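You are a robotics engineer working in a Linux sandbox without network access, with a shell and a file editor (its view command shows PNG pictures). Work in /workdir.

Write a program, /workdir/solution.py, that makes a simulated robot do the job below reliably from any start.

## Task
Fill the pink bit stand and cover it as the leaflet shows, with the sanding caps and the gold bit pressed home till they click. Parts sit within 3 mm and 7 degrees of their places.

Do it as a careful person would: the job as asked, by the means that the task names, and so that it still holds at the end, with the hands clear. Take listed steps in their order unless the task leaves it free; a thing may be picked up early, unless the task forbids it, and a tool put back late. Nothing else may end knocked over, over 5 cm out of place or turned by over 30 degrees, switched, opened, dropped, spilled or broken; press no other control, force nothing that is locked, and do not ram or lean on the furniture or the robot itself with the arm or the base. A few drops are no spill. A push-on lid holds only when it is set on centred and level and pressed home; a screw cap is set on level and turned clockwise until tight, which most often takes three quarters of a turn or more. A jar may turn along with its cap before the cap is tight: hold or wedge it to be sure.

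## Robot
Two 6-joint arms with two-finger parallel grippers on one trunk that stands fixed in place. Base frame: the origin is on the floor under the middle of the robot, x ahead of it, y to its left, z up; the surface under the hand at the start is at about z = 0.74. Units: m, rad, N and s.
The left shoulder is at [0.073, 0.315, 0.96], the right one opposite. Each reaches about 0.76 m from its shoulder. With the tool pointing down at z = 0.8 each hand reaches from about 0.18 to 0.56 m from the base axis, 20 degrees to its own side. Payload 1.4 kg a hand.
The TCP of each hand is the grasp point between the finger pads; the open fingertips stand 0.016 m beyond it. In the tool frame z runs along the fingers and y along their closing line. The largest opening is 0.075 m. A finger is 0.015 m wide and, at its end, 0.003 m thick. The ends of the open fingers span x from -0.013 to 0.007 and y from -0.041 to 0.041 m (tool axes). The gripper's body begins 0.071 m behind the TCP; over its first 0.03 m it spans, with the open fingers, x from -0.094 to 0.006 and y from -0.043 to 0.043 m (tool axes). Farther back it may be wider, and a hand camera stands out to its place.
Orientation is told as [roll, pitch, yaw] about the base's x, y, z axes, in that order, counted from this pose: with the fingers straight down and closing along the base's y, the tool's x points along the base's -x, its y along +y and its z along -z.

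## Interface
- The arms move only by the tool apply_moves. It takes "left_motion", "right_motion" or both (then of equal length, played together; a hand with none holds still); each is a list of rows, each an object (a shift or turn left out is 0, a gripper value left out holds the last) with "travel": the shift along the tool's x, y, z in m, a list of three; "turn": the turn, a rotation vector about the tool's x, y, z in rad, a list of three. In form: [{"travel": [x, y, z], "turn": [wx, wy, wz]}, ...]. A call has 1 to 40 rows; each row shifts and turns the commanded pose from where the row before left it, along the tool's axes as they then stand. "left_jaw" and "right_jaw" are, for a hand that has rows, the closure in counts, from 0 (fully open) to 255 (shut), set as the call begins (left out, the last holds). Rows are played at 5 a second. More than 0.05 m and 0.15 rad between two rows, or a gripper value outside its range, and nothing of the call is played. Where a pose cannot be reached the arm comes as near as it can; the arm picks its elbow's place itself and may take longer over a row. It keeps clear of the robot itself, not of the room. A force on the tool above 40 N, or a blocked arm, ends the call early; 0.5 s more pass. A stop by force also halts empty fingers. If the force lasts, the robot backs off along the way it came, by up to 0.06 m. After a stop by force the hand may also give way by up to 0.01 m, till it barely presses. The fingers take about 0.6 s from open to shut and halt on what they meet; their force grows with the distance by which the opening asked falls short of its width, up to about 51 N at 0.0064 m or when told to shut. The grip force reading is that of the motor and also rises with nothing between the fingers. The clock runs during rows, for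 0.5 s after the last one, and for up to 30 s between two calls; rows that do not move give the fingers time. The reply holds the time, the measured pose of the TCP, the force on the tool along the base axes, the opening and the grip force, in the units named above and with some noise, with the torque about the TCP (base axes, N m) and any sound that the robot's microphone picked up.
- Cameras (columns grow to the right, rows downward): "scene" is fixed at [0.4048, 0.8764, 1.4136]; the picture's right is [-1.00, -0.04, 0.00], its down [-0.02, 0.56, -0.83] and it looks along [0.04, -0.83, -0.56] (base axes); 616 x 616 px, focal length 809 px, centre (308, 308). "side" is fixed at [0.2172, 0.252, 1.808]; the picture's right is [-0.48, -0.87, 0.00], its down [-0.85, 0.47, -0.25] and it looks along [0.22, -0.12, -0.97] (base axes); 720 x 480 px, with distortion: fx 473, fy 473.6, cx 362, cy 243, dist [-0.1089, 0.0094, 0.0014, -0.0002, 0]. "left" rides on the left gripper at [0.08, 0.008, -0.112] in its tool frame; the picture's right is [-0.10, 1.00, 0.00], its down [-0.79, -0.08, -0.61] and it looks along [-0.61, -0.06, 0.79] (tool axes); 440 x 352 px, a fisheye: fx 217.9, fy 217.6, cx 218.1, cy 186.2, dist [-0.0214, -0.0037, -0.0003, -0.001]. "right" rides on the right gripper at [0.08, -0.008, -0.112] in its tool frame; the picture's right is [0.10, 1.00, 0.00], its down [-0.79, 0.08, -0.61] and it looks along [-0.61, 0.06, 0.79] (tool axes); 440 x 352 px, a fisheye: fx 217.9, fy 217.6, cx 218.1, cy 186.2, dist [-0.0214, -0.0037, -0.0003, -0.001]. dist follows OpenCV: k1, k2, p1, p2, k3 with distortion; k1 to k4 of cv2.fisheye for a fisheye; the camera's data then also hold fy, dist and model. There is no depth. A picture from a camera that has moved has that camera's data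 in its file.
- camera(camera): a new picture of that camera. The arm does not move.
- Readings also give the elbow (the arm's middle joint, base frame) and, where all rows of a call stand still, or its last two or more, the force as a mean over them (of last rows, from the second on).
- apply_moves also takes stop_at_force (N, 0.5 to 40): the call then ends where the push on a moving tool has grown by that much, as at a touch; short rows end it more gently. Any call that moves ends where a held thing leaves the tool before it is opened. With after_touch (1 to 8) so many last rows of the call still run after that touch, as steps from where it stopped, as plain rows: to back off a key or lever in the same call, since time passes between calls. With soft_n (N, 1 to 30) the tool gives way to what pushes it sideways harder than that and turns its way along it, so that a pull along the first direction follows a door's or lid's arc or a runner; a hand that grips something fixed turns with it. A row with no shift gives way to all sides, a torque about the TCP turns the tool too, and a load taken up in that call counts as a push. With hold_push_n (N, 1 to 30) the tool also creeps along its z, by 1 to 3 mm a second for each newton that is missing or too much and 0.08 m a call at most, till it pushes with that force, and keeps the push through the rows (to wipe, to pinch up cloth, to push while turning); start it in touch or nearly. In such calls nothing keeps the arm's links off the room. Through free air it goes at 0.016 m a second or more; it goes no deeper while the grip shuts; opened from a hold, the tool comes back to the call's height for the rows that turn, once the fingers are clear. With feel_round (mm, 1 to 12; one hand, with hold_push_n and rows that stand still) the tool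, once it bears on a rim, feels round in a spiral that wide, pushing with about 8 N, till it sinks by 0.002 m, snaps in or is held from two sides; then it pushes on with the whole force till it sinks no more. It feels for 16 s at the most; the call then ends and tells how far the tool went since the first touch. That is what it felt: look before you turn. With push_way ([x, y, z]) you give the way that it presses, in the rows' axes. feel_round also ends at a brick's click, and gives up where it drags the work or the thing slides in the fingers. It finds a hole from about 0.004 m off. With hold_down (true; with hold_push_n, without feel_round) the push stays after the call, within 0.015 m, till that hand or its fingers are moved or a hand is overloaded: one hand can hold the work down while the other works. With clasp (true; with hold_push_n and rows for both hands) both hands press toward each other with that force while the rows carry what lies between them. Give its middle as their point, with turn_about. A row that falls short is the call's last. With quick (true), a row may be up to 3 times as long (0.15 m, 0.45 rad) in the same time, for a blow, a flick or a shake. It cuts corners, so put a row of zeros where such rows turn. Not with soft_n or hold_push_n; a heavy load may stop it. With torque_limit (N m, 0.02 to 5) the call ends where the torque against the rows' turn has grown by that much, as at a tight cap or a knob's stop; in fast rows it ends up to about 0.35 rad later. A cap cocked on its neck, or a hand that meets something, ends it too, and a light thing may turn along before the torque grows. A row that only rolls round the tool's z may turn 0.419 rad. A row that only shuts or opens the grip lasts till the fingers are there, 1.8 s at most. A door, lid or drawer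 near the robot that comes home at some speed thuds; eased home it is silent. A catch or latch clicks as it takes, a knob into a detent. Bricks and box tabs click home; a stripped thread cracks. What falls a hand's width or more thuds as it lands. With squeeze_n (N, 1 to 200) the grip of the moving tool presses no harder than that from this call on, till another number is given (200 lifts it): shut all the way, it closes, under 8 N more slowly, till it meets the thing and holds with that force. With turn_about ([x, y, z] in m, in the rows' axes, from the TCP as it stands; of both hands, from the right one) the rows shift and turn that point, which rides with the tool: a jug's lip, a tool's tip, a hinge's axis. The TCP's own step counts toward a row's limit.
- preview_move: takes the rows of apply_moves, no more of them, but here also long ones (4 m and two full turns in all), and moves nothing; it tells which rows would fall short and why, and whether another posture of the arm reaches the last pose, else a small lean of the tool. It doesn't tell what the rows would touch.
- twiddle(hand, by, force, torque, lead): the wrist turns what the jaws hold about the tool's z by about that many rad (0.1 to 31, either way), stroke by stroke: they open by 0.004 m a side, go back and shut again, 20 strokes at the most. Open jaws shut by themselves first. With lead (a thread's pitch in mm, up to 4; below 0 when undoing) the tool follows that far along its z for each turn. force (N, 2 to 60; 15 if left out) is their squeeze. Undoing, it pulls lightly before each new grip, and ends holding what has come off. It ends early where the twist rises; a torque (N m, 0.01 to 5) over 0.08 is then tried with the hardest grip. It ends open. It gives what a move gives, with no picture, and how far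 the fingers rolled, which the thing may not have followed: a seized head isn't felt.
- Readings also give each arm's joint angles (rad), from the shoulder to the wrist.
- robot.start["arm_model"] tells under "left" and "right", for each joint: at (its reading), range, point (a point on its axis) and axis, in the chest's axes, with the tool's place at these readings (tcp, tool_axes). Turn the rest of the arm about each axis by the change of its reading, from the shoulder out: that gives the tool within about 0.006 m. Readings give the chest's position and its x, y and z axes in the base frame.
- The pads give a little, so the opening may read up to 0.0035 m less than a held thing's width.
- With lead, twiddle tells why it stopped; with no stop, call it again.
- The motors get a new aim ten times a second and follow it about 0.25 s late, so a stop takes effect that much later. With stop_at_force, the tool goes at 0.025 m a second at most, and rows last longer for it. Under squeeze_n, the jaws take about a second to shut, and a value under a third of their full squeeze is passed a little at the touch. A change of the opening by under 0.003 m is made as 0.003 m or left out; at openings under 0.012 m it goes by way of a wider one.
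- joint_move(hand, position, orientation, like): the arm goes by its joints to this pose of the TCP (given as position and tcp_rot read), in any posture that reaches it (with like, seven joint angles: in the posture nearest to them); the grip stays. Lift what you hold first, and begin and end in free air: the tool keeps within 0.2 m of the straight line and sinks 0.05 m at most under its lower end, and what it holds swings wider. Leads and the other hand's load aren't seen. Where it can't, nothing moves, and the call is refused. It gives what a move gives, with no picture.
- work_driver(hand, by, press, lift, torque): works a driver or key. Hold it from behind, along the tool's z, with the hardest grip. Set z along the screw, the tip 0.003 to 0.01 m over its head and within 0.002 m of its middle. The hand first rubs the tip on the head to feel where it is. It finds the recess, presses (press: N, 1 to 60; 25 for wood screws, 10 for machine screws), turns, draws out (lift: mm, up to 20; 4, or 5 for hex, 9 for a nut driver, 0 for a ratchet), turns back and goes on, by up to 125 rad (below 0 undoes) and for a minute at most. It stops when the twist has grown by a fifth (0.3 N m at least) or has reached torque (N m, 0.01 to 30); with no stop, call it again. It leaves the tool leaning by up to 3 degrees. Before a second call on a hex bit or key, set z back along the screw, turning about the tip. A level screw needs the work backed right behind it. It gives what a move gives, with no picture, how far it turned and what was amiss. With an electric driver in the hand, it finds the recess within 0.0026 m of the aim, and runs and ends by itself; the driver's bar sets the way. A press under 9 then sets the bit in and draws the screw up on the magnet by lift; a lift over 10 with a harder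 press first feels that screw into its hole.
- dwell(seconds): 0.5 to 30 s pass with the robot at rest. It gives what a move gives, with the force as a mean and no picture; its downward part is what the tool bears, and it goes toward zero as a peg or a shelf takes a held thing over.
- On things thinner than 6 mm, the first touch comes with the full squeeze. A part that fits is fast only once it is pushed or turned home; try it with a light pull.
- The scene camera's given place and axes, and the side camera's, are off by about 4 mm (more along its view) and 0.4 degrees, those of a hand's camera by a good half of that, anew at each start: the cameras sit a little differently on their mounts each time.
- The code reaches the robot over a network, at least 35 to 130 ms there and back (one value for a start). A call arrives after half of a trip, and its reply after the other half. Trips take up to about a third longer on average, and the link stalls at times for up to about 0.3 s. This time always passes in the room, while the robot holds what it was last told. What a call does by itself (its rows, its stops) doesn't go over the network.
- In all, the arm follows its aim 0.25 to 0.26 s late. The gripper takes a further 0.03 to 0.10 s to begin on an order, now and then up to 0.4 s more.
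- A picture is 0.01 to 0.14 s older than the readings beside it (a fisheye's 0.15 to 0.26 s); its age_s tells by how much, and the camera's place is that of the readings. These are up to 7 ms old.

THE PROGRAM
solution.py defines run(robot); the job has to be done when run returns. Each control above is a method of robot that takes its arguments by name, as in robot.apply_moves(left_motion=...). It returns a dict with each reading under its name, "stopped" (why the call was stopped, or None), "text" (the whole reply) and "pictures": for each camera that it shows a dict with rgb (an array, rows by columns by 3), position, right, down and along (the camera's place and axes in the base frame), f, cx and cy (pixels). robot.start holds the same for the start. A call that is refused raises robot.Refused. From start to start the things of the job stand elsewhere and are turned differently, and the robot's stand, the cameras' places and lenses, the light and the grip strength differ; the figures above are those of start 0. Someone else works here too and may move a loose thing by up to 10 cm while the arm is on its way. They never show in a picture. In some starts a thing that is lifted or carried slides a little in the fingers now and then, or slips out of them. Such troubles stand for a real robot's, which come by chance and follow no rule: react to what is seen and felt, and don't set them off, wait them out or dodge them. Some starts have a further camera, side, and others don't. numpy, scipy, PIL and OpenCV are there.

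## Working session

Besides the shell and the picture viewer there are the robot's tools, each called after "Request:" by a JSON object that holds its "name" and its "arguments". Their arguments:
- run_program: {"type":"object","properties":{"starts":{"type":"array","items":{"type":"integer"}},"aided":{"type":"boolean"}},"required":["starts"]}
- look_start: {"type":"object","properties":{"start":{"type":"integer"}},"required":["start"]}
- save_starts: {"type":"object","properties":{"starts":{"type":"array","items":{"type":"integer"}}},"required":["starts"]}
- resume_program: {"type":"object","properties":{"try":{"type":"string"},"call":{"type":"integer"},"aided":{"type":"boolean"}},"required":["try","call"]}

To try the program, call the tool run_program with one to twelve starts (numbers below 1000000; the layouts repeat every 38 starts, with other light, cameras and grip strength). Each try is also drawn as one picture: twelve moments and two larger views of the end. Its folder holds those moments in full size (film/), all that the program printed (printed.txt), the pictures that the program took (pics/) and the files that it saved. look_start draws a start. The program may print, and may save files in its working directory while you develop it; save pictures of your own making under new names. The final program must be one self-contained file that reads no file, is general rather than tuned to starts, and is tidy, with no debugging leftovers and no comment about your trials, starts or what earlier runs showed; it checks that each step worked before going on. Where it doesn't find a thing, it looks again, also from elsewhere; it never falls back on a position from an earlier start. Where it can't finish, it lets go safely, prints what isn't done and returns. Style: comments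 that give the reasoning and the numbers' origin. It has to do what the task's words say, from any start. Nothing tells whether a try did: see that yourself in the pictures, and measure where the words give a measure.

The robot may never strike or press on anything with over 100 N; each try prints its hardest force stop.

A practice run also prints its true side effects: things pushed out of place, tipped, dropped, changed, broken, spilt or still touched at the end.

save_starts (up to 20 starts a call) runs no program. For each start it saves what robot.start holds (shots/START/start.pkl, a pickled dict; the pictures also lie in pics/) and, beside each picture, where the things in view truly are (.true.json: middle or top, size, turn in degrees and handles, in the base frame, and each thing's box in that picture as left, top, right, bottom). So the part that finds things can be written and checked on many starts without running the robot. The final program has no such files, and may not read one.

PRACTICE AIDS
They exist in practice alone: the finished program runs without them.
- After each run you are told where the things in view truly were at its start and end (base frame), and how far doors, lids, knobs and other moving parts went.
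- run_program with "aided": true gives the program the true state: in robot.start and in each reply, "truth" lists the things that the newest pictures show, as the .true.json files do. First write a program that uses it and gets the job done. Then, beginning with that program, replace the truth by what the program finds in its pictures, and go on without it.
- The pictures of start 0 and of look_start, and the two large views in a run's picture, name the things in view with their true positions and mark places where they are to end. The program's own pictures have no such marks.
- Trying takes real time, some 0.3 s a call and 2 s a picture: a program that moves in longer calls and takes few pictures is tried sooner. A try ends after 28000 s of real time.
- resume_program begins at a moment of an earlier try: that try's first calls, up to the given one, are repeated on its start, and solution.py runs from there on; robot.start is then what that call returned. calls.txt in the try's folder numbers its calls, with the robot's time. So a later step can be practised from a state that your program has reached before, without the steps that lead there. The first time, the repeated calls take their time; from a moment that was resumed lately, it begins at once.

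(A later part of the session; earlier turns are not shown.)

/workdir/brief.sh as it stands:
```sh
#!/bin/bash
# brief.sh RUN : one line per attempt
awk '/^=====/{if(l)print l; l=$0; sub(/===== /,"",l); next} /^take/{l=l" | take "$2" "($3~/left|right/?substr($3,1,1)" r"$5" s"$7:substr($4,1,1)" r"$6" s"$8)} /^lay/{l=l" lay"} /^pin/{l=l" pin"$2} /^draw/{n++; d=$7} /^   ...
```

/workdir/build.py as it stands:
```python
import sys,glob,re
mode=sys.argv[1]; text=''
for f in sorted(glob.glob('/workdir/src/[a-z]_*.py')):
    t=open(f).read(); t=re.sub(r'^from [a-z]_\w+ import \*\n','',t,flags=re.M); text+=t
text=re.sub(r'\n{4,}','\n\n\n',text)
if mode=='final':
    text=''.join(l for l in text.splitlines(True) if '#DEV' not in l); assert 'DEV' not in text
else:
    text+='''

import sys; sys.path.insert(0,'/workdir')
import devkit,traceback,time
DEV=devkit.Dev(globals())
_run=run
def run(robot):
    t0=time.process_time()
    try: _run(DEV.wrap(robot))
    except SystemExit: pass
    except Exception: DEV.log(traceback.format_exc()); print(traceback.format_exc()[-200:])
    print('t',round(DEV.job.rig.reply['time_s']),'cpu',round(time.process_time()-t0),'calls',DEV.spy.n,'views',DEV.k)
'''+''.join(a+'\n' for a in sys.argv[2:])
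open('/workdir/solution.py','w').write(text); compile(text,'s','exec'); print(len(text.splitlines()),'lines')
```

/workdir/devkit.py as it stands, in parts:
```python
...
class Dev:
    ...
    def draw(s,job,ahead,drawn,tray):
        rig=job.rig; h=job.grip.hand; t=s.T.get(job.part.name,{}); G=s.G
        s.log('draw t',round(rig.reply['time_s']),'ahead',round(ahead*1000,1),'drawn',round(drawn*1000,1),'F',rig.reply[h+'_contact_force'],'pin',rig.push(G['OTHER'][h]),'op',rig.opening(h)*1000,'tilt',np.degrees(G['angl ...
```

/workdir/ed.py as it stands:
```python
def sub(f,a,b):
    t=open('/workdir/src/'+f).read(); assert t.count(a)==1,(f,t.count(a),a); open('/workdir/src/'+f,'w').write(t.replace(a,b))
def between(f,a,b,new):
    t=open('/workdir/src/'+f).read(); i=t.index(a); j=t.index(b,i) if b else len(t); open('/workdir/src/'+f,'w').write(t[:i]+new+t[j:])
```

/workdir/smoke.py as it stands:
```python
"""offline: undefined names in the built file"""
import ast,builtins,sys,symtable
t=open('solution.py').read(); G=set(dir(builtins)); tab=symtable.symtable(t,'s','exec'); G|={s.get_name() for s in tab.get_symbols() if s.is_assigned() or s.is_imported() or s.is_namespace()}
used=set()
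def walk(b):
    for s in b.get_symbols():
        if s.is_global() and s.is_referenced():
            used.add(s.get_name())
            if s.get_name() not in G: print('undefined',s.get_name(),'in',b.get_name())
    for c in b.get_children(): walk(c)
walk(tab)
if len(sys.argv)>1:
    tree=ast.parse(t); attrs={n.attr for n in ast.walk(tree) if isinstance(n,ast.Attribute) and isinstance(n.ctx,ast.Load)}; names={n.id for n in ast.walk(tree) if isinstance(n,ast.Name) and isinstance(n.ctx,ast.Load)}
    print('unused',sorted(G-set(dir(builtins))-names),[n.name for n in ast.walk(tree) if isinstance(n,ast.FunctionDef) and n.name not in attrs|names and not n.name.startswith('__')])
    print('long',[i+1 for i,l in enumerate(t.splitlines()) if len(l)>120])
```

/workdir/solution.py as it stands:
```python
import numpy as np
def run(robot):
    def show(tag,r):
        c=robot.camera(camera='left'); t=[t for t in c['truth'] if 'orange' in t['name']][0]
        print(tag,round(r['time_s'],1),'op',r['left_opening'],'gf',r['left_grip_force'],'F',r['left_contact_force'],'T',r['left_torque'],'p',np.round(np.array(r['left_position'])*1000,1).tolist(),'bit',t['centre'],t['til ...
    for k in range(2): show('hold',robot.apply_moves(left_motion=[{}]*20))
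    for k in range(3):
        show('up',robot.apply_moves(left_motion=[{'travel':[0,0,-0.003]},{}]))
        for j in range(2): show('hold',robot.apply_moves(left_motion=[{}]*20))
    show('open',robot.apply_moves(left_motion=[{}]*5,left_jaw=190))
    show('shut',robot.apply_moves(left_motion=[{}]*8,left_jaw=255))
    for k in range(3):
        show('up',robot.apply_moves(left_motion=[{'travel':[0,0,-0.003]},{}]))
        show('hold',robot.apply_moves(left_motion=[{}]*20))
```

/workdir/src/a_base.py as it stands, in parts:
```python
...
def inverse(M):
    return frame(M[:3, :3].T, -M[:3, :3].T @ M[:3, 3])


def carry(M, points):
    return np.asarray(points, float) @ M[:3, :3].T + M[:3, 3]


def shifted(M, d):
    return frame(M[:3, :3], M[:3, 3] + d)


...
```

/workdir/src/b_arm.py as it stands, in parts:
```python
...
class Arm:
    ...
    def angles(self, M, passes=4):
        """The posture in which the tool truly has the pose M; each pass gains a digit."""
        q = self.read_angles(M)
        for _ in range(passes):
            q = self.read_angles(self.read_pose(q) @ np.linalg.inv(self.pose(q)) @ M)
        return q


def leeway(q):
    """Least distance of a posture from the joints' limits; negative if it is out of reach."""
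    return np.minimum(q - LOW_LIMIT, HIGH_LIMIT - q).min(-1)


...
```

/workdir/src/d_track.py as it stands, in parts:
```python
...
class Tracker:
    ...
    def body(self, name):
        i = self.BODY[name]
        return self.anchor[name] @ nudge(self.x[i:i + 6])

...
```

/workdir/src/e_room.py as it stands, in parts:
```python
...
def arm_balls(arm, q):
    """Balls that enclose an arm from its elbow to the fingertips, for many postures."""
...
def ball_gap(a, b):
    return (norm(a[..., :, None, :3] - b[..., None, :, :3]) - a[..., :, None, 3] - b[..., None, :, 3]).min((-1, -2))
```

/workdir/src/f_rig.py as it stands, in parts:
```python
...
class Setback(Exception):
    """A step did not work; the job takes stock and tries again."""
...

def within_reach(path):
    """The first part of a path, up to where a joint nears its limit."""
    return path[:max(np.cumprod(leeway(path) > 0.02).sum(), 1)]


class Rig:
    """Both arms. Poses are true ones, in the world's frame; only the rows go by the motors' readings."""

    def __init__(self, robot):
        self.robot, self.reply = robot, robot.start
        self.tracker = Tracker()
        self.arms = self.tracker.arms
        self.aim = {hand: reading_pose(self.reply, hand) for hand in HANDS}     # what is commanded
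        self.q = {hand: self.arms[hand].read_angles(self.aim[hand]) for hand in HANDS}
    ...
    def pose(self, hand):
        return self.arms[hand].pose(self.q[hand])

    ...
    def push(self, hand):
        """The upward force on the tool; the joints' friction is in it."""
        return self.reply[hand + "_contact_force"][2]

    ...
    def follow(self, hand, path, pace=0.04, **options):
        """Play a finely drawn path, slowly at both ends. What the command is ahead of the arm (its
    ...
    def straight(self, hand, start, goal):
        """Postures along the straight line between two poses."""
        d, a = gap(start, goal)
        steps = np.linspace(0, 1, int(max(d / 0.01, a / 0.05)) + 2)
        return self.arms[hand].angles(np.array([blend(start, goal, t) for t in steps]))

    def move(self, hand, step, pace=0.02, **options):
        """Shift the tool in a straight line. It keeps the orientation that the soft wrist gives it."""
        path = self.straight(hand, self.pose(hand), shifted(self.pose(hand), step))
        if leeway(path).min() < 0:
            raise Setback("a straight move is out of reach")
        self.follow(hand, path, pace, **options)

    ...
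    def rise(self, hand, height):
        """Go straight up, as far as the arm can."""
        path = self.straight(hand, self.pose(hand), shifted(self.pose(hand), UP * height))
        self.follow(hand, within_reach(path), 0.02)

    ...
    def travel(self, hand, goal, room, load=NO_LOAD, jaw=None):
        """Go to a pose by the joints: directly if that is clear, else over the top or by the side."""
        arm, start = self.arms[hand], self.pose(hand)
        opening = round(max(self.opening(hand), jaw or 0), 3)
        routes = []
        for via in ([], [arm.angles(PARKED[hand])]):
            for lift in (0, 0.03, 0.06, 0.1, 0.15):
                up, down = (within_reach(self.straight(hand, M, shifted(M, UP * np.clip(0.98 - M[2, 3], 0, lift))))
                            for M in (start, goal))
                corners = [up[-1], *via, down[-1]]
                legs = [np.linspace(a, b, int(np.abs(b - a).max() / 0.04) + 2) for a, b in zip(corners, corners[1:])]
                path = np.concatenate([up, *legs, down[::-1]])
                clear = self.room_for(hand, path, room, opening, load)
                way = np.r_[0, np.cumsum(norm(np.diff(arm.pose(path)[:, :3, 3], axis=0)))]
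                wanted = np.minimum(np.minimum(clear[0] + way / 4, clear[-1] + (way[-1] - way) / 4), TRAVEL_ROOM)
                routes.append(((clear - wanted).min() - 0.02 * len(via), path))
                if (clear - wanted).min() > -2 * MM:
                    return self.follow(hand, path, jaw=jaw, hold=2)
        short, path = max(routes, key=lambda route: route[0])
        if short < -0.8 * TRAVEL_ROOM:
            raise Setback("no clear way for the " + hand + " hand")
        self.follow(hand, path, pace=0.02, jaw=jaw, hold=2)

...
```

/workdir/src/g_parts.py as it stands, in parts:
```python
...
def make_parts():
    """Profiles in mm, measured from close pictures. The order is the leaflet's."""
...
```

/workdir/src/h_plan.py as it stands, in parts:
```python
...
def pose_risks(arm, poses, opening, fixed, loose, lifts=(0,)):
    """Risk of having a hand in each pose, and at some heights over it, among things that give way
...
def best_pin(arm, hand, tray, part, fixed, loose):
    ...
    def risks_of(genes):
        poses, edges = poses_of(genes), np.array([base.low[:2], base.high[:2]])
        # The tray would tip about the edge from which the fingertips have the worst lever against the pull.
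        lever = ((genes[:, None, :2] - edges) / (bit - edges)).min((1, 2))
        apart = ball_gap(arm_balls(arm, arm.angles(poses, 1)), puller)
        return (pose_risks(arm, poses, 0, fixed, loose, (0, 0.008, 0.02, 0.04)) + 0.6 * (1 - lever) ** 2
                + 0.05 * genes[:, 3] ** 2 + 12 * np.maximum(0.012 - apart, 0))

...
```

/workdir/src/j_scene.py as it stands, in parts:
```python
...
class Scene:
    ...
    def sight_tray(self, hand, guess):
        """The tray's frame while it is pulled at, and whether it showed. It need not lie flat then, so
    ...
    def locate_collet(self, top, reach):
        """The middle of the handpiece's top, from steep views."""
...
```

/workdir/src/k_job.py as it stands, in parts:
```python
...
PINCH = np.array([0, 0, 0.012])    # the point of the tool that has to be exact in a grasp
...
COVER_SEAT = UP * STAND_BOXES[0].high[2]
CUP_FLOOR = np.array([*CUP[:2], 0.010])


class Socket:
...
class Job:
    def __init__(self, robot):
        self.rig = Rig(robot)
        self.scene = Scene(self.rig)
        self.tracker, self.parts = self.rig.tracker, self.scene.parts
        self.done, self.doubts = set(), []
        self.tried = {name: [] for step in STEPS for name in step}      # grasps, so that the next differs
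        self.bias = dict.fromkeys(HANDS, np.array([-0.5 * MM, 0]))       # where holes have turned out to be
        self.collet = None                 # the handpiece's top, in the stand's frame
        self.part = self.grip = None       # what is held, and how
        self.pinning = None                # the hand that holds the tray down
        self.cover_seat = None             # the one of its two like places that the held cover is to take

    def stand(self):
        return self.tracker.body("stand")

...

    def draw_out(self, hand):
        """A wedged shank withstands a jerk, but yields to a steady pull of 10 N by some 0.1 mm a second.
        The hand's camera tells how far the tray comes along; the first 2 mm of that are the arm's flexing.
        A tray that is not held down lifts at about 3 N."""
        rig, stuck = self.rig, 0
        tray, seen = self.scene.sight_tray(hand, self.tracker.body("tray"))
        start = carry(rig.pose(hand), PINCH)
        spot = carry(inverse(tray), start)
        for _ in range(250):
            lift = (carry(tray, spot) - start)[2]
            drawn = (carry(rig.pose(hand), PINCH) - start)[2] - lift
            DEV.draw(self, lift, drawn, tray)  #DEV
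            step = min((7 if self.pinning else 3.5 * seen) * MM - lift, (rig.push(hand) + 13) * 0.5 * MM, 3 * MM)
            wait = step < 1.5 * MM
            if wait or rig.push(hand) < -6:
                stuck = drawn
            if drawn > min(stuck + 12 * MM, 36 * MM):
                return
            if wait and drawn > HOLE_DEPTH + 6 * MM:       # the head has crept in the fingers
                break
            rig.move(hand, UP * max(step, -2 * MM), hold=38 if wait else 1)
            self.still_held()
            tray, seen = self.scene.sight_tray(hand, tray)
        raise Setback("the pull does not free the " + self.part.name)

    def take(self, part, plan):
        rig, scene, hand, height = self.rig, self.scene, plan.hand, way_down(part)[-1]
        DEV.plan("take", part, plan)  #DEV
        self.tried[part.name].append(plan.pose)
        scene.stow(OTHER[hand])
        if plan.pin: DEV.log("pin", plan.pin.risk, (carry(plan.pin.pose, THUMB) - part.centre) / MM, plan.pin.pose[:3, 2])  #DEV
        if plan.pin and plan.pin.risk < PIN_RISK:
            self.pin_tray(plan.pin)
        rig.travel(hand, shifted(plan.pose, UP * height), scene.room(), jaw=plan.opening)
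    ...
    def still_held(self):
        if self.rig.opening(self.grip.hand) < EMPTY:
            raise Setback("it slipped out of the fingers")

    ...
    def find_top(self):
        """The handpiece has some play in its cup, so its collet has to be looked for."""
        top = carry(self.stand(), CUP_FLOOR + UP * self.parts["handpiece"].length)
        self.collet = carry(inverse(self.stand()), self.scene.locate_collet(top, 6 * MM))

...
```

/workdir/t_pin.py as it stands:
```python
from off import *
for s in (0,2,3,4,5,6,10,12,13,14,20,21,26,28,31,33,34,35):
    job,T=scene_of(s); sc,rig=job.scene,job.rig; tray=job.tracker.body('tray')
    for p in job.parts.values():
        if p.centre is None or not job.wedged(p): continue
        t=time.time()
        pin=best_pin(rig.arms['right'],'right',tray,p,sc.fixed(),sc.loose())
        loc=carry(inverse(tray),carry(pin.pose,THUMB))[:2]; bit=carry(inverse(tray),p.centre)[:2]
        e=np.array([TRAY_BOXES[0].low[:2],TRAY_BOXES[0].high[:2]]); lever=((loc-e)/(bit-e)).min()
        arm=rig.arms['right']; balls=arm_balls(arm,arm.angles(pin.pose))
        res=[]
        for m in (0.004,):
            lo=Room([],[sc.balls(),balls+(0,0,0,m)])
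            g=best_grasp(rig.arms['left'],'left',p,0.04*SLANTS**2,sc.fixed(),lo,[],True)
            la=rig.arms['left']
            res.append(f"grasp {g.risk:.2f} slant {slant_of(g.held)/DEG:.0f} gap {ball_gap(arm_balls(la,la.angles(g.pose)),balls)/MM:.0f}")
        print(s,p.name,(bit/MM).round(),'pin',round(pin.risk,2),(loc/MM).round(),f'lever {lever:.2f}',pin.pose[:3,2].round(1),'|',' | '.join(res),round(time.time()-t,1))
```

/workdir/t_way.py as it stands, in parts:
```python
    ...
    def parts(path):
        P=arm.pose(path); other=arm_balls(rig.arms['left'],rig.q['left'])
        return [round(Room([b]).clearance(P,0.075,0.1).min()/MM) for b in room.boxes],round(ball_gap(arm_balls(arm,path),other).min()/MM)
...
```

```bash
cd /workdir; cat > /tmp/e.py <<'E'
from ed import *
between('k_job.py','    def draw_out(','    def take(self','''    def draw_out(self, hand):
        """A wedged shank withstands a jerk, in which the head only slides in the fingers, but it yields to
        a steady pull of 10 N by some 0.1 mm a second. The hand's camera tells how far the tray comes along;
        the first 2 mm of that are the arm's flexing. A tray that is not held down lifts at about 3 N."""
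        rig, stuck = self.rig, 10 * MM
        tray, seen = self.scene.sight_tray(hand, self.tracker.body("tray"))
        start = carry(rig.pose(hand), PINCH)
        spot = carry(inverse(tray), start)
        for _ in range(220):
            lift = (carry(tray, spot) - start)[2]
            drawn = (carry(rig.pose(hand), PINCH) - start)[2] - lift
            DEV.draw(self, lift, drawn, tray)  #DEV
            step = min((7 if self.pinning else 3.5 * seen) * MM - lift, (rig.push(hand) + 13) * 0.5 * MM, 2.5 * MM)
            if step < 1.5 * MM and drawn > HOLE_DEPTH + 7 * MM:        # the head has crept in the fingers
                break
            if step < 1.5 * MM or rig.push(hand) < -6:
                stuck = max(drawn, stuck)
            if drawn > min(stuck + 10 * MM, 36 * MM):
                return
            rig.move(hand, UP * max(step, -2 * MM), hold=38)
            self.still_held()
            tray, seen = self.scene.sight_tray(hand, tray)
        raise Setback("the pull does not free the " + self.part.name)

''')
sub('k_job.py',"self.collet = None                 # the handpiece's top, in the stand's frame","self.collet = COLLET               # the handpiece's top, in the stand's frame")
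sub('k_job.py',"CUP_FLOOR = np.array([*CUP[:2], 0.010])\n","CUP_FLOOR = np.array([*CUP[:2], 0.010])\nCOLLET = CUP_FLOOR + UP * make_parts()[\"handpiece\"].length\n")
sub('k_job.py','''        top = carry(self.stand(), CUP_FLOOR + UP * self.parts["handpiece"].length)
        self.collet = carry(inverse(self.stand()), self.scene.locate_collet(top, 6 * MM))''','''        top = self.scene.locate_collet(carry(self.stand(), COLLET), 7 * MM)
        self.collet = carry(inverse(self.stand()), top)''')
sub('f_rig.py','''                up, down = (within_reach(self.straight(hand, M, shifted(M, UP * np.clip(0.98 - M[2, 3], 0, lift))))
                            for M in (start, goal))
''','''                lines = (self.straight(hand, M, shifted(M, UP * np.clip(0.98 - M[2, 3], 0, lift))) for M in (start, goal))
                # Where the wrist can bend no further the tool swings out, and still gains height.
                up, down = (np.clip(line, LOW_LIMIT + 0.015, HIGH_LIMIT - 0.015) for line in lines)
''')
between('f_rig.py','def within_reach','class Rig','')
sub('f_rig.py','self.follow(hand, within_reach(path), 0.02)','self.follow(hand, path[:max(np.cumprod(leeway(path) > 0.02).sum(), 1)], 0.02)')
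sub('h_plan.py','''        apart = ball_gap(arm_balls(arm, arm.angles(poses, 1)), puller)
        return (pose_risks(arm, poses, 0, fixed, loose, (0, 0.008, 0.02, 0.04)) + 0.6 * (1 - lever) ** 2
                + 0.05 * genes[:, 3] ** 2 + 12 * np.maximum(0.012 - apart, 0))''','''        q = arm.angles(poses, 1)
        crowded = np.maximum(0.012 - ball_gap(arm_balls(arm, q), puller), 0)
        return (pose_risks(arm, poses, 0, fixed, loose, (0, 0.008, 0.02, 0.04)) + 0.6 * (1 - lever) ** 2
                + 0.05 * genes[:, 3] ** 2 + 12 * crowded + 0.4 * np.maximum(0.3 - leeway(q), 0))''')
E
python /tmp/e.py; sed -i 's/f.lever {lever:.2f}.,/f"lever {lever:.2f} leeway {leeway(arm.angles(pin.pose)):.2f}",/' t_pin.py; OMP_NUM_THREADS=1 python t_pin.py | cut -c1-120
```

```text
0 orange [ 7. 56.] pin 0.11 [-22.  18.] lever 0.69 leeway 0.33 [ 0.6  0.5 -0.7] | grasp 0.00 slant 3 gap 9 1.7
2 green [  4. -12.] pin 0.17 [-36. -36.] lever 0.56 leeway 0.42 [ 0.6  0.4 -0.7] | grasp 0.01 slant 5 gap 1 1.4
3 orange [-22.  60.] pin 0.13 [ 6. 19.] lever 0.68 leeway 0.39 [ 0.2  0.8 -0.6] | grasp 0.01 slant 0 gap 3 1.8
4 medium mandrel [48. 63.] pin 0.15 [-11.   6.] lever 0.56 leeway 0.40 [ 0.3  0.3 -0.9] | grasp 0.11 slant -0 gap 0 1.5
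5 purple [9. 7.] pin 0.14 [-27. -21.] lever 0.62 leeway 0.42 [ 0.6  0.4 -0.7] | grasp 0.00 slant 0 gap 7 1.6
6 green [ -3. -18.] pin 0.16 [-37.  17.] lever 0.58 leeway 0.46 [ 0.7  0.3 -0.7] | grasp 0.01 slant 3 gap 6 1.6
6 yellow [-5. 32.] pin 0.16 [-39.  -0.] lever 0.58 leeway 0.55 [ 0.6  0.5 -0.7] | grasp 0.00 slant 0 gap 4 1.6
10 purple [ 4. 44.] pin 0.13 [-26.   9.] lever 0.67 leeway 0.42 [ 0.7  0.4 -0.6] | grasp 0.01 slant 3 gap 4 1.7
12 green [-41. -58.] pin 0.49 [ -9. -57.] lever 0.70 leeway 0.30 [ 0.4  0.8 -0.5] | grasp 0.44 slant -0 gap -0 1.5
13 purple [ 3. 32.] pin 0.12 [-27.  -1.] lever 0.66 leeway 0.43 [ 0.4  0.6 -0.7] | grasp 0.00 slant 0 gap 12 1.7
14 white [-2. 19.] pin 0.15 [-35. -15.] lever 0.61 leeway 0.39 [ 0.6  0.5 -0.7] | grasp 0.01 slant 5 gap 1 1.6
20 medium mandrel [-36.   0.] pin 0.15 [  3. -25.] lever 0.62 leeway 0.44 [ 0.1  0.8 -0.6] | grasp 0.11 slant -2 gap 8 1
21 green [-38.  21.] pin 0.13 [ -1. -10.] lever 0.64 leeway 0.46 [ 0.1  0.7 -0.7] | grasp 0.03 slant 21 gap -17 1.7
26 large mandrel [-24.  56.] pin 0.11 [ 2. 15.] lever 0.67 leeway 0.40 [ 0.3  0.6 -0.8] | grasp 0.12 slant -9 gap 5 1.7
28 blue [-16.  49.] pin 0.14 [3. 7.] lever 0.64 leeway 0.58 [ 0.3  0.7 -0.6] | grasp 0.01 slant 0 gap 9 1.8
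28 yellow [-48.   8.] pin 0.13 [ -7. -19.] lever 0.64 leeway 0.34 [ 0.1  0.7 -0.7] | grasp 0.02 slant -12 gap 9 1.8
28 pink [-26. -32.] pin 0.2 [ 20. -49.] lever 0.50 leeway 0.43 [ 0.1  0.7 -0.7] | grasp 0.02 slant -17 gap 3 2.0
31 white [-37.  11.] pin 0.15 [  1. -18.] lever 0.63 leeway 0.39 [ 0.2  0.8 -0.6] | grasp 0.01 slant 0 gap 12 1.9
33 white [-36.  12.] pin 0.2 [ -9. -27.] lever 0.50 leeway 0.60 [ 0.2  0.7 -0.7] | grasp 0.01 slant -5 gap 6 1.7
34 green [ -4. -12.] pin 0.19 [-39. -36.] lever 0.57 leeway 0.44 [ 0.6  0.7 -0.5] | grasp 0.01 slant 2 gap 2 1.9
35 blue [23. 58.] pin 0.19 [6. 5.] lever 0.58 leeway 0.30 [ 0.6  0.7 -0.5] | grasp 0.01 slant -0 gap 8 1.6
```

```bash
cd /workdir; python build.py dev; python smoke.py
```

```text
2797 lines
```

Request:
{"name": "run_program", "arguments": {"starts": [12,0,7,8,15,21], "aided": true}}

```text
start 12: the program ran to its end; ended at 10632 s after 4865 calls; force stops 2, the hardest at 46 N; side effects: bit cap medium on the floor; picture: runs/041_start12/film.png
truly, at the start (base frame, m): bit stand middle [0.474, 0.08, 0.765], turned 180.0 degrees; orange polisher middle [0.592, 0.215, 0.746], turned -74.0 degrees; blue polisher middle [0.633, 0.279, 0.746], turned 156.0 degrees; green polisher middle [0.499, 0.232, 0.766], turned -149.0 degrees; yellow polisher middle [0.54, 0.306, 0.767], turned -90.0 degrees; pink polisher middle [0.615, 0.244, 0.747], turned 103.0 degrees; white polisher middle [0.508, 0.338, 0.767], turned -90.0 degrees; small mandrel middle [0.572, 0.274, 0.765], turned -90.0 degrees; medium mandrel middle [0.513, 0.393, 0.746], turned -103.0 degrees; large mandrel middle [0.635, 0.321, 0.748], turned 17.0 degrees; purple brush bit middle [0.54, 0.274, 0.767], turned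 68.0 degrees; red felt bit middle [0.508, 0.274, 0.766], turned -90.0 degrees; drill handpiece middle [0.637, -0.099, 0.799], turned -81.0 degrees; clear dust cover middle [0.515, -0.161, 0.783], turned 47.0 degrees; small sanding cap middle [0.472, 0.25, 0.753], turned -90.0 degrees; medium sanding cap middle [0.472, 0.33, 0.755], turned -90.0 degrees
truly, at the end (base frame, m): bit stand middle [0.476, 0.116, 0.765], turned 168.0 degrees; orange polisher middle [0.569, 0.08, 0.767], turned -35.0 degrees; blue polisher middle [0.541, 0.087, 0.77], turned -125.0 degrees; green polisher middle [0.246, 0.335, 0.768], turned -148.0 degrees; yellow polisher middle [0.483, 0.098, 0.767], turned -169.0 degrees; pink polisher middle [0.35, -0.108, 0.746], turned 132.0 degrees; white polisher middle [0.423, 0.11, 0.767], turned 125.0 degrees; small mandrel middle [0.562, 0.114, 0.766], turned 145.0 degrees; medium mandrel middle [0.513, 0.393, 0.746], turned -103.0 degrees; large mandrel middle [0.332, 0.017, 0.748], turned 137.0 degrees; purple brush bit middle [0.474, 0.133, 0.768], turned 77.0 degrees; red felt bit middle [0.322, 0.254, 0.746], turned -94.0 degrees; drill handpiece middle [0.374, 0.136, 0.803], turned -60.0 degrees; clear dust cover middle [0.501, 0.111, 0.787], turned -12.0 degrees; small sanding cap middle [0.253, 0.44, 0.745], turned -154.0 degrees; medium sanding cap middle [-0.095, 0.227, 0.009], turned 171.0 degrees
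 stopped in row 5 (right hand): the force on the tool passed its limit at 41 N (the readings are from after the stop); the commanded pose is now the measured one
Setback: the pink is not in its place
Setback: the pink did not go in
Setback: the small mandrel is no longer where it was
Setback: the small mandrel is no longer where it was
Setback: the medium mandrel is no longer where it was
Setback: the left arm stopped: stopped in row 1 (left hand): the force on the tool passed its limit at 46 N (the readings are from after the stop); the commanded pose is now the measured one
Setback: no way to take the medium mandrel
Setback: no way to take the medium mandrel
Setback: no way to take the medium mandrel
Setback: no way to take the medium mandrel
Setback: no way to take the medium mandrel
Setback: the medium mandrel is no longer where it was
Setback: the fingers did not close on the medium mandrel
Setback: the small cap cannot be put in as it is held
Setback: the small cap cannot be put in as it is held
Setback: the large cap cannot be put in as it is held
Setback: the fingers did not close on the small cap
Setback: the fingers did not close on the small cap
Setback: the small cap is not to be found
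Setback: the fingers did not close on the small cap
Setback: the fingers did not close on the small cap
Setback: the small cap is no longer where it was
Setback: the red is not to be found
Setback: the red is not to be found
Setback: the red is not to be found
Setback: the red is not to be found
Setback: the red is not to be found
Setback: the right arm stopped: out of reach
Setback: a move was refused: row 1 steps farther than a row can; nothing moved
Setback: a move was refused: row 1 steps farther than a row can; nothing moved
Setback: the red is not to be found
Setback: the red is not to be found
Setback: the red is not to be found
Setback: the red is not to be found
Setback: the fingers did not close on the gold
Setback: the fingers did not close on the gold
Setback: the right arm stopped: stopped in row 2 (right hand): the held thing left the tool; the commanded pose is now the measured one
Setback: the fingers did not close on the gold
Setback: the fingers did not close on the gold
Setback: the right arm stopped: stopped in row 4 (right hand): the held thing left the tool; the commanded pose is now the measured one
Setback: no way to take the gold
Not done: green, pink, medium mandrel, small cap, medium cap, red, gold
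t 10632 cpu 856 calls 4865 views 1787

start 0: the program ran to its end; ended at 2206 s after 1238 calls; force stops 0; side effects: none; picture: runs/041_start0/film.png
truly, at the start (base frame, m): bit stand middle [0.443, 0.093, 0.765], turned -1.0 degrees; orange polisher middle [0.497, 0.296, 0.767], turned -113.0 degrees; blue polisher middle [0.522, 0.288, 0.769], turned -90.0 degrees; green polisher middle [0.561, 0.182, 0.746], turned 166.0 degrees; yellow polisher middle [0.427, 0.305, 0.747], turned -155.0 degrees; pink polisher middle [0.573, 0.3, 0.746], turned 165.0 degrees; white polisher middle [0.563, 0.233, 0.746], turned -2.0 degrees; small mandrel middle [0.522, 0.224, 0.765], turned -90.0 degrees; medium mandrel middle [0.383, 0.268, 0.746], turned -136.0 degrees; large mandrel middle [0.561, 0.27, 0.75], turned 101.0 degrees; purple brush bit middle [0.522, 0.256, 0.767], turned -90.0 degrees; red felt bit middle [0.458, 0.224, 0.766], turned -90.0 degrees; drill handpiece middle [0.576, -0.154, 0.799], turned -90.0 degrees; clear dust cover middle [0.517, -0.259, 0.783], turned -169.0 degrees; small sanding cap middle [0.422, 0.19, 0.751], turned 180.0 degrees; medium sanding cap middle [0.422, 0.28, 0.755], turned -90.0 degrees
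truly, at the end (base frame, m): bit stand middle [0.443, 0.093, 0.765], turned -1.0 degrees; orange polisher middle [0.345, 0.111, 0.767], turned -154.0 degrees; blue polisher middle [0.374, 0.11, 0.77], turned 89.0 degrees; green polisher middle [0.404, 0.11, 0.767], turned -23.0 degrees; yellow polisher middle [0.434, 0.109, 0.767], turned 68.0 degrees; pink polisher middle [0.464, 0.108, 0.77], turned -114.0 degrees; white polisher middle [0.494, 0.108, 0.767], turned 134.0 degrees; medium mandrel middle [0.389, 0.079, 0.768], turned -111.0 degrees; large mandrel middle [0.419, 0.078, 0.77], turned 163.0 degrees; purple brush bit middle [0.449, 0.077, 0.767], turned -19.0 degrees; red felt bit middle [0.479, 0.076, 0.766], turned -74.0 degrees; drill handpiece middle [0.547, 0.091, 0.803], turned -86.0 degrees; clear dust cover middle [0.419, 0.093, 0.787], turned 179.0 degrees; small sanding cap middle [0.36, 0.08, 0.782], turned 155.0 degrees; medium sanding cap middle [0.39, 0.079, 0.784], turned 177.0 degrees; large sanding cap middle [0.419, 0.079, 0.786], turned 159.0 degrees
Setback: the right arm stopped: stopped in row 7 (right hand): the held thing left the tool; the commanded pose is now the measured one
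All is in its place.
t 2206 cpu 120 calls 1238 views 303

start 7: the program ran to its end; ended at 1782 s after 1061 calls; force stops 0; side effects: none; picture: runs/041_start7/film.png
truly, at the start (base frame, m): bit stand middle [0.485, -0.01, 0.765], turned 149.0 degrees; orange polisher middle [0.54, 0.224, 0.767], turned -90.0 degrees; blue polisher middle [0.617, 0.258, 0.746], turned -11.0 degrees; green polisher middle [0.508, 0.192, 0.767], turned -90.0 degrees; yellow polisher middle [0.544, 0.153, 0.746], turned -69.0 degrees; pink polisher middle [0.572, 0.192, 0.769], turned -90.0 degrees; white polisher middle [0.517, 0.314, 0.746], turned 84.0 degrees; small mandrel middle [0.572, 0.224, 0.765], turned -90.0 degrees; medium mandrel middle [0.605, 0.132, 0.746], turned 21.0 degrees; large mandrel middle [0.558, 0.327, 0.748], turned 75.0 degrees; purple brush bit middle [0.628, 0.201, 0.746], turned 169.0 degrees; red felt bit middle [0.571, 0.257, 0.766], turned 23.0 degrees; drill handpiece middle [0.624, -0.189, 0.799], turned -82.0 degrees; clear dust cover middle [0.551, -0.259, 0.783], turned -82.0 degrees; small sanding cap middle [0.446, 0.31, 0.745], turned 51.0 degrees; medium sanding cap middle [0.472, 0.28, 0.755], turned -90.0 degrees
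truly, at the end (base frame, m): bit stand middle [0.485, -0.01, 0.765], turned 149.0 degrees; orange polisher middle [0.562, -0.073, 0.767], turned -121.0 degrees; blue polisher middle [0.536, -0.058, 0.769], turned 125.0 degrees; green polisher middle [0.511, -0.043, 0.767], turned -105.0 degrees; yellow polisher middle [0.484, -0.028, 0.767], turned 1.0 degrees; pink polisher middle [0.459, -0.012, 0.77], turned -118.0 degrees; white polisher middle [0.434, 0.002, 0.767], turned 125.0 degrees; small mandrel middle [0.566, -0.039, 0.765], turned -104.0 degrees; medium mandrel middle [0.541, -0.023, 0.768], turned -27.0 degrees; large mandrel middle [0.515, -0.008, 0.77], turned -13.0 degrees; purple brush bit middle [0.488, 0.008, 0.768], turned -123.0 degrees; red felt bit middle [0.462, 0.022, 0.766], turned 0.0 degrees; drill handpiece middle [0.396, 0.043, 0.803], turned -54.0 degrees; clear dust cover middle [0.506, -0.023, 0.787], turned -30.0 degrees; small sanding cap middle [0.566, -0.039, 0.782], turned -154.0 degrees; medium sanding cap middle [0.541, -0.023, 0.784], turned -124.0 degrees
Setback: the fingers did not close on the medium mandrel
Setback: the small cap cannot be put in as it is held
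All is in its place.
t 1782 cpu 86 calls 1061 views 251

start 8: the program ran to its end; ended at 1891 s after 1076 calls; force stops 0; side effects: none; picture: runs/041_start8/film.png
truly, at the start (base frame, m): bit stand middle [0.456, -0.027, 0.765], turned -89.0 degrees; orange polisher middle [0.49, 0.174, 0.767], turned -90.0 degrees; blue polisher middle [0.522, 0.238, 0.769], turned -90.0 degrees; green polisher middle [0.458, 0.142, 0.767], turned -90.0 degrees; yellow polisher middle [0.561, 0.203, 0.752], turned -74.0 degrees; pink polisher middle [0.462, 0.265, 0.746], turned 77.0 degrees; white polisher middle [0.458, 0.238, 0.767], turned -90.0 degrees; small mandrel middle [0.522, 0.174, 0.765], turned -90.0 degrees; medium mandrel middle [0.415, 0.254, 0.747], turned 161.0 degrees; large mandrel middle [0.565, 0.264, 0.748], turned 4.0 degrees; purple brush bit middle [0.439, 0.201, 0.768], turned 138.0 degrees; red felt bit middle [0.458, 0.174, 0.766], turned -90.0 degrees; drill handpiece middle [0.575, -0.235, 0.799], turned -90.0 degrees; clear dust cover middle [0.442, -0.321, 0.783], turned 74.0 degrees; small sanding cap middle [0.546, 0.117, 0.745], turned 119.0 degrees; medium sanding cap middle [0.376, 0.153, 0.746], turned -120.0 degrees
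truly, at the end (base frame, m): bit stand middle [0.457, -0.027, 0.765], turned -89.0 degrees; orange polisher middle [0.47, 0.072, 0.767], turned -116.0 degrees; blue polisher middle [0.471, 0.042, 0.769], turned -143.0 degrees; green polisher middle [0.472, 0.013, 0.767], turned -6.0 degrees; yellow polisher middle [0.472, -0.017, 0.767], turned 92.0 degrees; pink polisher middle [0.473, -0.048, 0.769], turned 97.0 degrees; white polisher middle [0.474, -0.077, 0.767], turned -157.0 degrees; small mandrel middle [0.439, 0.057, 0.766], turned -80.0 degrees; large mandrel middle [0.439, -0.003, 0.77], turned 35.0 degrees; purple brush bit middle [0.441, -0.034, 0.767], turned 46.0 degrees; red felt bit middle [0.441, -0.063, 0.766], turned 65.0 degrees; drill handpiece middle [0.459, -0.131, 0.803], turned -82.0 degrees; clear dust cover middle [0.457, -0.002, 0.787], turned 91.0 degrees; small sanding cap middle [0.439, 0.057, 0.782], turned 127.0 degrees; medium sanding cap middle [0.439, 0.027, 0.784], turned -14.0 degrees; large sanding cap middle [0.439, -0.003, 0.786], turned -126.0 degrees
Setback: the small cap cannot be put in as it is held
Setback: the small cap cannot be put in as it is held
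Setback: the small cap cannot be put in as it is held
All is in its place.
t 1891 cpu 93 calls 1076 views 258

start 15: the program ran to its end; ended at 1859 s after 1084 calls; force stops 2, the hardest at 40 N; side effects: none; picture: runs/041_start15/film.png
truly, at the start (base frame, m): bit stand middle [0.448, -0.108, 0.765], turned 6.0 degrees; orange polisher middle [0.422, 0.02, 0.752], turned -145.0 degrees; blue polisher middle [0.571, 0.084, 0.746], turned -156.0 degrees; green polisher middle [0.458, 0.042, 0.767], turned -90.0 degrees; yellow polisher middle [0.401, 0.081, 0.752], turned 102.0 degrees; pink polisher middle [0.659, 0.192, 0.746], turned -108.0 degrees; white polisher middle [0.458, 0.138, 0.767], turned -90.0 degrees; small mandrel middle [0.522, 0.074, 0.765], turned -90.0 degrees; medium mandrel middle [0.458, 0.106, 0.767], turned -90.0 degrees; large mandrel middle [0.566, 0.11, 0.748], turned 131.0 degrees; purple brush bit middle [0.395, 0.159, 0.746], turned 121.0 degrees; red felt bit middle [0.458, 0.074, 0.766], turned -90.0 degrees; drill handpiece middle [0.575, -0.335, 0.799], turned -90.0 degrees; clear dust cover middle [0.461, -0.423, 0.783], turned -51.0 degrees; small sanding cap middle [0.422, 0.05, 0.753], turned -90.0 degrees; medium sanding cap middle [0.422, 0.13, 0.755], turned -90.0 degrees
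truly, at the end (base frame, m): bit stand middle [0.448, -0.108, 0.765], turned 6.0 degrees; orange polisher middle [0.347, -0.102, 0.767], turned 112.0 degrees; blue polisher middle [0.378, -0.099, 0.769], turned -100.0 degrees; green polisher middle [0.408, -0.096, 0.767], turned -40.0 degrees; yellow polisher middle [0.438, -0.093, 0.767], turned 11.0 degrees; pink polisher middle [0.467, -0.09, 0.769], turned 21.0 degrees; white polisher middle [0.497, -0.086, 0.767], turned -73.0 degrees; medium mandrel middle [0.396, -0.13, 0.768], turned 46.0 degrees; large mandrel middle [0.426, -0.126, 0.77], turned 169.0 degrees; purple brush bit middle [0.455, -0.123, 0.767], turned -39.0 degrees; red felt bit middle [0.485, -0.12, 0.766], turned -102.0 degrees; drill handpiece middle [0.551, -0.098, 0.803], turned -63.0 degrees; clear dust cover middle [0.424, -0.11, 0.787], turned 6.0 degrees; small sanding cap middle [0.365, -0.131, 0.782], turned -120.0 degrees; medium sanding cap middle [0.397, -0.13, 0.784], turned -137.0 degrees; large sanding cap middle [0.427, -0.126, 0.787], turned -61.0 degrees
Setback: the left arm stopped: stopped in row 26 (left hand): the force on the tool passed its limit at 40 N (the readings are from after the stop); the commanded pose is now the measured one
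Setback: the left arm stopped: stopped in row 1 (left hand): the force on the tool passed its limit at 40 N (the readings are from after the stop); the commanded pose is now the measured one
Setback: the small cap cannot be put in as it is held
All is in its place.
t 1859 cpu 103 calls 1084 views 263

start 21: the program ran to its end; ended at 3215 s after 1771 calls; force stops 0; side effects: none; picture: runs/041_start21/film.png
truly, at the start (base frame, m): bit stand middle [0.486, -0.047, 0.765], turned 22.0 degrees; orange polisher middle [0.408, 0.189, 0.752], turned 129.0 degrees; blue polisher middle [0.556, 0.094, 0.746], turned -21.0 degrees; green polisher middle [0.445, 0.207, 0.768], turned -161.0 degrees; yellow polisher middle [0.46, 0.274, 0.746], turned -104.0 degrees; pink polisher middle [0.523, 0.293, 0.746], turned -91.0 degrees; white polisher middle [0.45, 0.234, 0.767], turned -88.0 degrees; small mandrel middle [0.516, 0.172, 0.765], turned -88.0 degrees; medium mandrel middle [0.421, 0.113, 0.752], turned -156.0 degrees; large mandrel middle [0.482, 0.235, 0.77], turned -88.0 degrees; purple brush bit middle [0.415, 0.261, 0.746], turned 106.0 degrees; red felt bit middle [0.452, 0.17, 0.766], turned -88.0 degrees; drill handpiece middle [0.576, -0.226, 0.799], turned -85.0 degrees; clear dust cover middle [0.446, -0.325, 0.781], turned 101.0 degrees; small sanding cap middle [0.416, 0.145, 0.753], turned -88.0 degrees; medium sanding cap middle [0.572, 0.228, 0.746], turned -15.0 degrees
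truly, at the end (base frame, m): bit stand middle [0.486, -0.047, 0.765], turned 22.0 degrees; orange polisher middle [0.388, -0.07, 0.767], turned 27.0 degrees; blue polisher middle [0.416, -0.058, 0.769], turned 1.0 degrees; green polisher middle [0.444, -0.046, 0.767], turned -42.0 degrees; yellow polisher middle [0.471, -0.035, 0.767], turned -21.0 degrees; pink polisher middle [0.5, -0.025, 0.77], turned -34.0 degrees; white polisher middle [0.527, -0.013, 0.767], turned -45.0 degrees; medium mandrel middle [0.44, -0.082, 0.767], turned 89.0 degrees; large mandrel middle [0.47, -0.071, 0.77], turned -82.0 degrees; purple brush bit middle [0.497, -0.059, 0.767], turned -23.0 degrees; red felt bit middle [0.524, -0.049, 0.767], turned -103.0 degrees; drill handpiece middle [0.582, -0.007, 0.803], turned -45.0 degrees; clear dust cover middle [0.463, -0.056, 0.787], turned -158.0 degrees; small sanding cap middle [0.414, -0.093, 0.782], turned -169.0 degrees; medium sanding cap middle [0.439, -0.081, 0.784], turned -43.0 degrees; large sanding cap middle [0.471, -0.071, 0.786], turned 135.0 degrees
Setback: the pink is no longer where it was
Setback: a straight move is out of reach
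Setback: the medium cap cannot be put in as it is held
Setback: the purple cannot be put in as it is held
Setback: the gold did not go in
Setback: the gold did not go in
Setback: the gold did not go in
Setback: the gold did not go in
Setback: the gold did not go in
Setback: the gold did not go in
Setback: the gold did not go in
Setback: the gold did not go in
Setback: the gold did not go in
Not done: gold
t 3215 cpu 142 calls 1771 views 401
```

```bash
cd /workdir; for s in 12 21 15; do echo "== $s"; ./brief.sh 041_start$s | cut -c1-170 | head -32; done
```

```text
== 12
 !no clear way for the right hand !no clear way for the right hand !no clear way for the right hand !no clear way for the right hand !no clear way for the right hand !no 
green 1 t 88.3 | take small l r0.03 s-35 lay
green 2 t 150.1 | take green l r0.34 s-1 pin0.47 SLIP draw1:0.0 !left arm stopped: stopped in row 8 (left han !green has to be taken anew
orange 1 t 229.6 | take orange l r0.20 s146 lay
orange 2 t 281.7 | take orange l r0.05 s49 p seat
blue 1 t 423.3 | take blue l r0.06 s-51 lay
blue 2 t 467.8 | take blue r r0.06 s47 p p p seat
green 3 t 568.8 | take green l r0.02 s-1 pin0.45 !right arm stopped: out of reach !a move was refused: row 1 steps farther than !a move was refused: row 1 steps farther t
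green 4 t 606.3 | take green l r0.02 s30 SLIP !left arm stopped: stopped in row 13 (left ha
green 5 t 690.6 | take green l r0.01 s20 SLIP !left arm stopped: stopped in row 6 (left han
green 6 t 755.9 | take green l r0.02 s-14 SLIP !left arm stopped: stopped in row 19 (left ha
green 7 t 823.5 | take green l r0.02 s-14 SLIP !right arm stopped: stopped in row 2 (left ha !it slipped out of the fingers
green 8 t 925.4 | take green l r0.02 s15 SLIP !right arm stopped: stopped in row 12 (left h
green 9 t 1099.9 | take green l r0.02 s19 SLIP !left arm stopped: stopped in row 23 (left ha
yellow 1 t 1154.9 | take yellow r r0.03 s-90 lay
yellow 2 t 1291.5 | take yellow r r0.06 s51 p seat
pink 1 t 1356.2 | take pink l r0.19 s-81 lay
pink 2 t 1743.0 | take pink r r0.04 s38 p seat seat !pink is not in its place
pink 3 t 1842.8 | take pink r r0.27 s140 !pink is no longer where it was
white 1 t 2038.6 | take white r r0.03 s93 lay
white 2 t 2113.2 | take white r r0.05 s47 p seat seat !white is not in its place
white 3 t 2203.6 | take white l r0.01 s5 p seat
pink 4 t 2273.4 | take pink r r0.02 s97 !pink is no longer where it was
pink 5 t 2449.6 | take pink l r0.09 s-36 lay
pink 6 t 2823.7 | take pink r r0.10 s50 !right arm stopped: stopped in row 5 (right h lay
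pink 7 t 2906.2 | take pink r r0.09 s52 p p p p p p p p p p p p AGAIN p p p p p p p p p p seat seat !pink is not in its place
pink 8 t 3143.4 | take pink r r0.06 s133 lay
pink 9 t 3199.7 | take pink l r0.10 s51 p p p p p p p p p p p p AGAIN p p p p p p p p p p p p AGAIN !pink did not go in lay
small mandrel 1 t 3452.1 | take small l r0.12 s-10 pin0.2 !small mandrel is no longer where it was
small mandrel 2 t 3503.5 | take small l r0.13 s18 pin0.23 !small mandrel is no longer where it was
medium mandrel 1 t 3566.9 | take medium l r0.06 s103 !medium mandrel is no longer where it was
medium mandrel 2 t 3645.6 | take medium l r0.30 s-147 !left arm stopped: stopped in row 1 (left han
== 21
green 1 t 89.1 | take green l r0.05 s-28 pin0.18 draw13:22.8 p seat
orange 1 t 312.6 | take orange l r0.07 s84 lay
orange 2 t 404.8 | take orange l r0.06 s54 p seat
blue 1 t 475.7 | take blue l r0.05 s-93 lay
blue 2 t 516.7 | take blue l r0.07 s55 p seat
white 1 t 585.8 | take white l r0.02 s25 p seat
yellow 1 t 653.3 | take yellow l r0.11 s-35 p p seat
pink 1 t 738.5 | take pink l r0.03 s-89 !pink is no longer where it was
pink 2 t 764.7 | take pink l r0.06 s-102 lay
pink 3 t 808.3 | take pink l r0.06 s52 p seat
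small mandrel 1 t 872.3 | take small l r0.02 s19 p seat
large mandrel 1 t 932.9 | take large l r0.01 s25 p seat
medium mandrel 1 t 998.5 | take medium l r0.04 s-90 lay
medium mandrel 2 t 1044.1 | take medium l r0.09 s57 p seat
small cap 1 t 1110.6 | take small l r0.04 s24 !a straight move is out of reach lay
small cap 2 t 1179.4 | take small l r0.12 s60 p seat CLICK seat
medium cap 1 t 1275.8 | take medium l r0.13 s65 !medium cap cannot be put in as it is held lay
medium cap 2 t 1338.8 | take medium l r0.07 s53 p p p p seat CLICK seat
large cap 1 t 1461.8 | take large l r0.04 s-82 lay
large cap 2 t 1504.2 | take large l r0.05 s54 p seat CLICK seat
red 1 t 1595.0 | take red l r0.02 s30 p seat
purple 1 t 1663.0 | take purple l r0.18 s65 !purple cannot be put in as it is held lay
purple 2 t 1717.0 | take purple l r0.07 s54 p seat
cover 1 t 1781.5
handpiece 1 t 1884.3 | take handpiece r r0.02 s35 p
gold 1 t 1953.0 | take gold l r0.07 s35 pin0.13 draw11:21.5 p p AGAIN p AGAIN !gold did not go in lay
gold 2 t 2209.4 | take gold l r0.10 s52 p AGAIN p AGAIN !gold did not go in lay
gold 3 t 2327.2 | take gold l r0.11 s54 p AGAIN p AGAIN !gold did not go in lay
gold 4 t 2438.3 | take gold l r0.10 s51 p AGAIN p AGAIN !gold did not go in lay
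gold 5 t 2551.5 | take gold l r0.11 s54 p AGAIN p AGAIN !gold did not go in lay
gold 6 t 2676.3 | take gold l r0.11 s54 p AGAIN p AGAIN !gold did not go in lay
gold 7 t 2826.3 | take gold l r0.13 s54 p AGAIN p AGAIN !gold did not go in lay
== 15
green 1 t 87.8 | take green l r0.01 s15 p p seat
orange 1 t 171.2 | take orange r r0.09 s57 p p seat
blue 1 t 252.8 !left arm stopped: stopped in row 26 (left ha | take blue l r0.09 s131 lay
blue 2 t 302.5 | take blue l r0.06 s51 p p seat
white 1 t 381.4 | take white l r0.02 s25 p p seat
yellow 1 t 455.2 | take yellow l r0.04 s88 lay
yellow 2 t 502.7 | take yellow l r0.05 s48 p seat
pink 1 t 568.4 | take pink l r0.05 s-61 lay
pink 2 t 606.2 | take pink l r0.07 s55 p seat
small mandrel 1 t 668.2 | take small l r0.02 s18 p p p p seat
medium mandrel 1 t 751.8 | take medium l r0.01 s20 !left arm stopped: stopped in row 1 (left han
medium mandrel 2 t 775.5 | take purple l r0.06 s93 lay
large mandrel 1 t 820.6 | take large l r0.08 s-77 lay
large mandrel 2 t 896.3 | take large l r0.06 s55 p seat
medium mandrel 3 t 960.8 | take medium l r0.02 s20 p p seat
small cap 1 t 1037.3 | take small r r0.03 s-1 !small cap cannot be put in as it is held lay
medium cap 1 t 1115.9 | take medium l r0.02 s20 p seat CLICK seat
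small cap 2 t 1211.5 | take small r r0.13 s60 p seat CLICK seat
large cap 1 t 1311.3 | take large l r0.02 s-131 lay
large cap 2 t 1358.5 | take large l r0.05 s51 p p seat CLICK seat
red 1 t 1449.1 | take red r r0.02 s23 p seat
purple 1 t 1521.5 | take purple l r0.07 s53 p p seat
cover 1 t 1600.3
handpiece 1 t 1703.0 | take handpiece r r0.01 s25 p
gold 1 t 1774.5 | take gold r r0.02 s26 p CLICK seat
```

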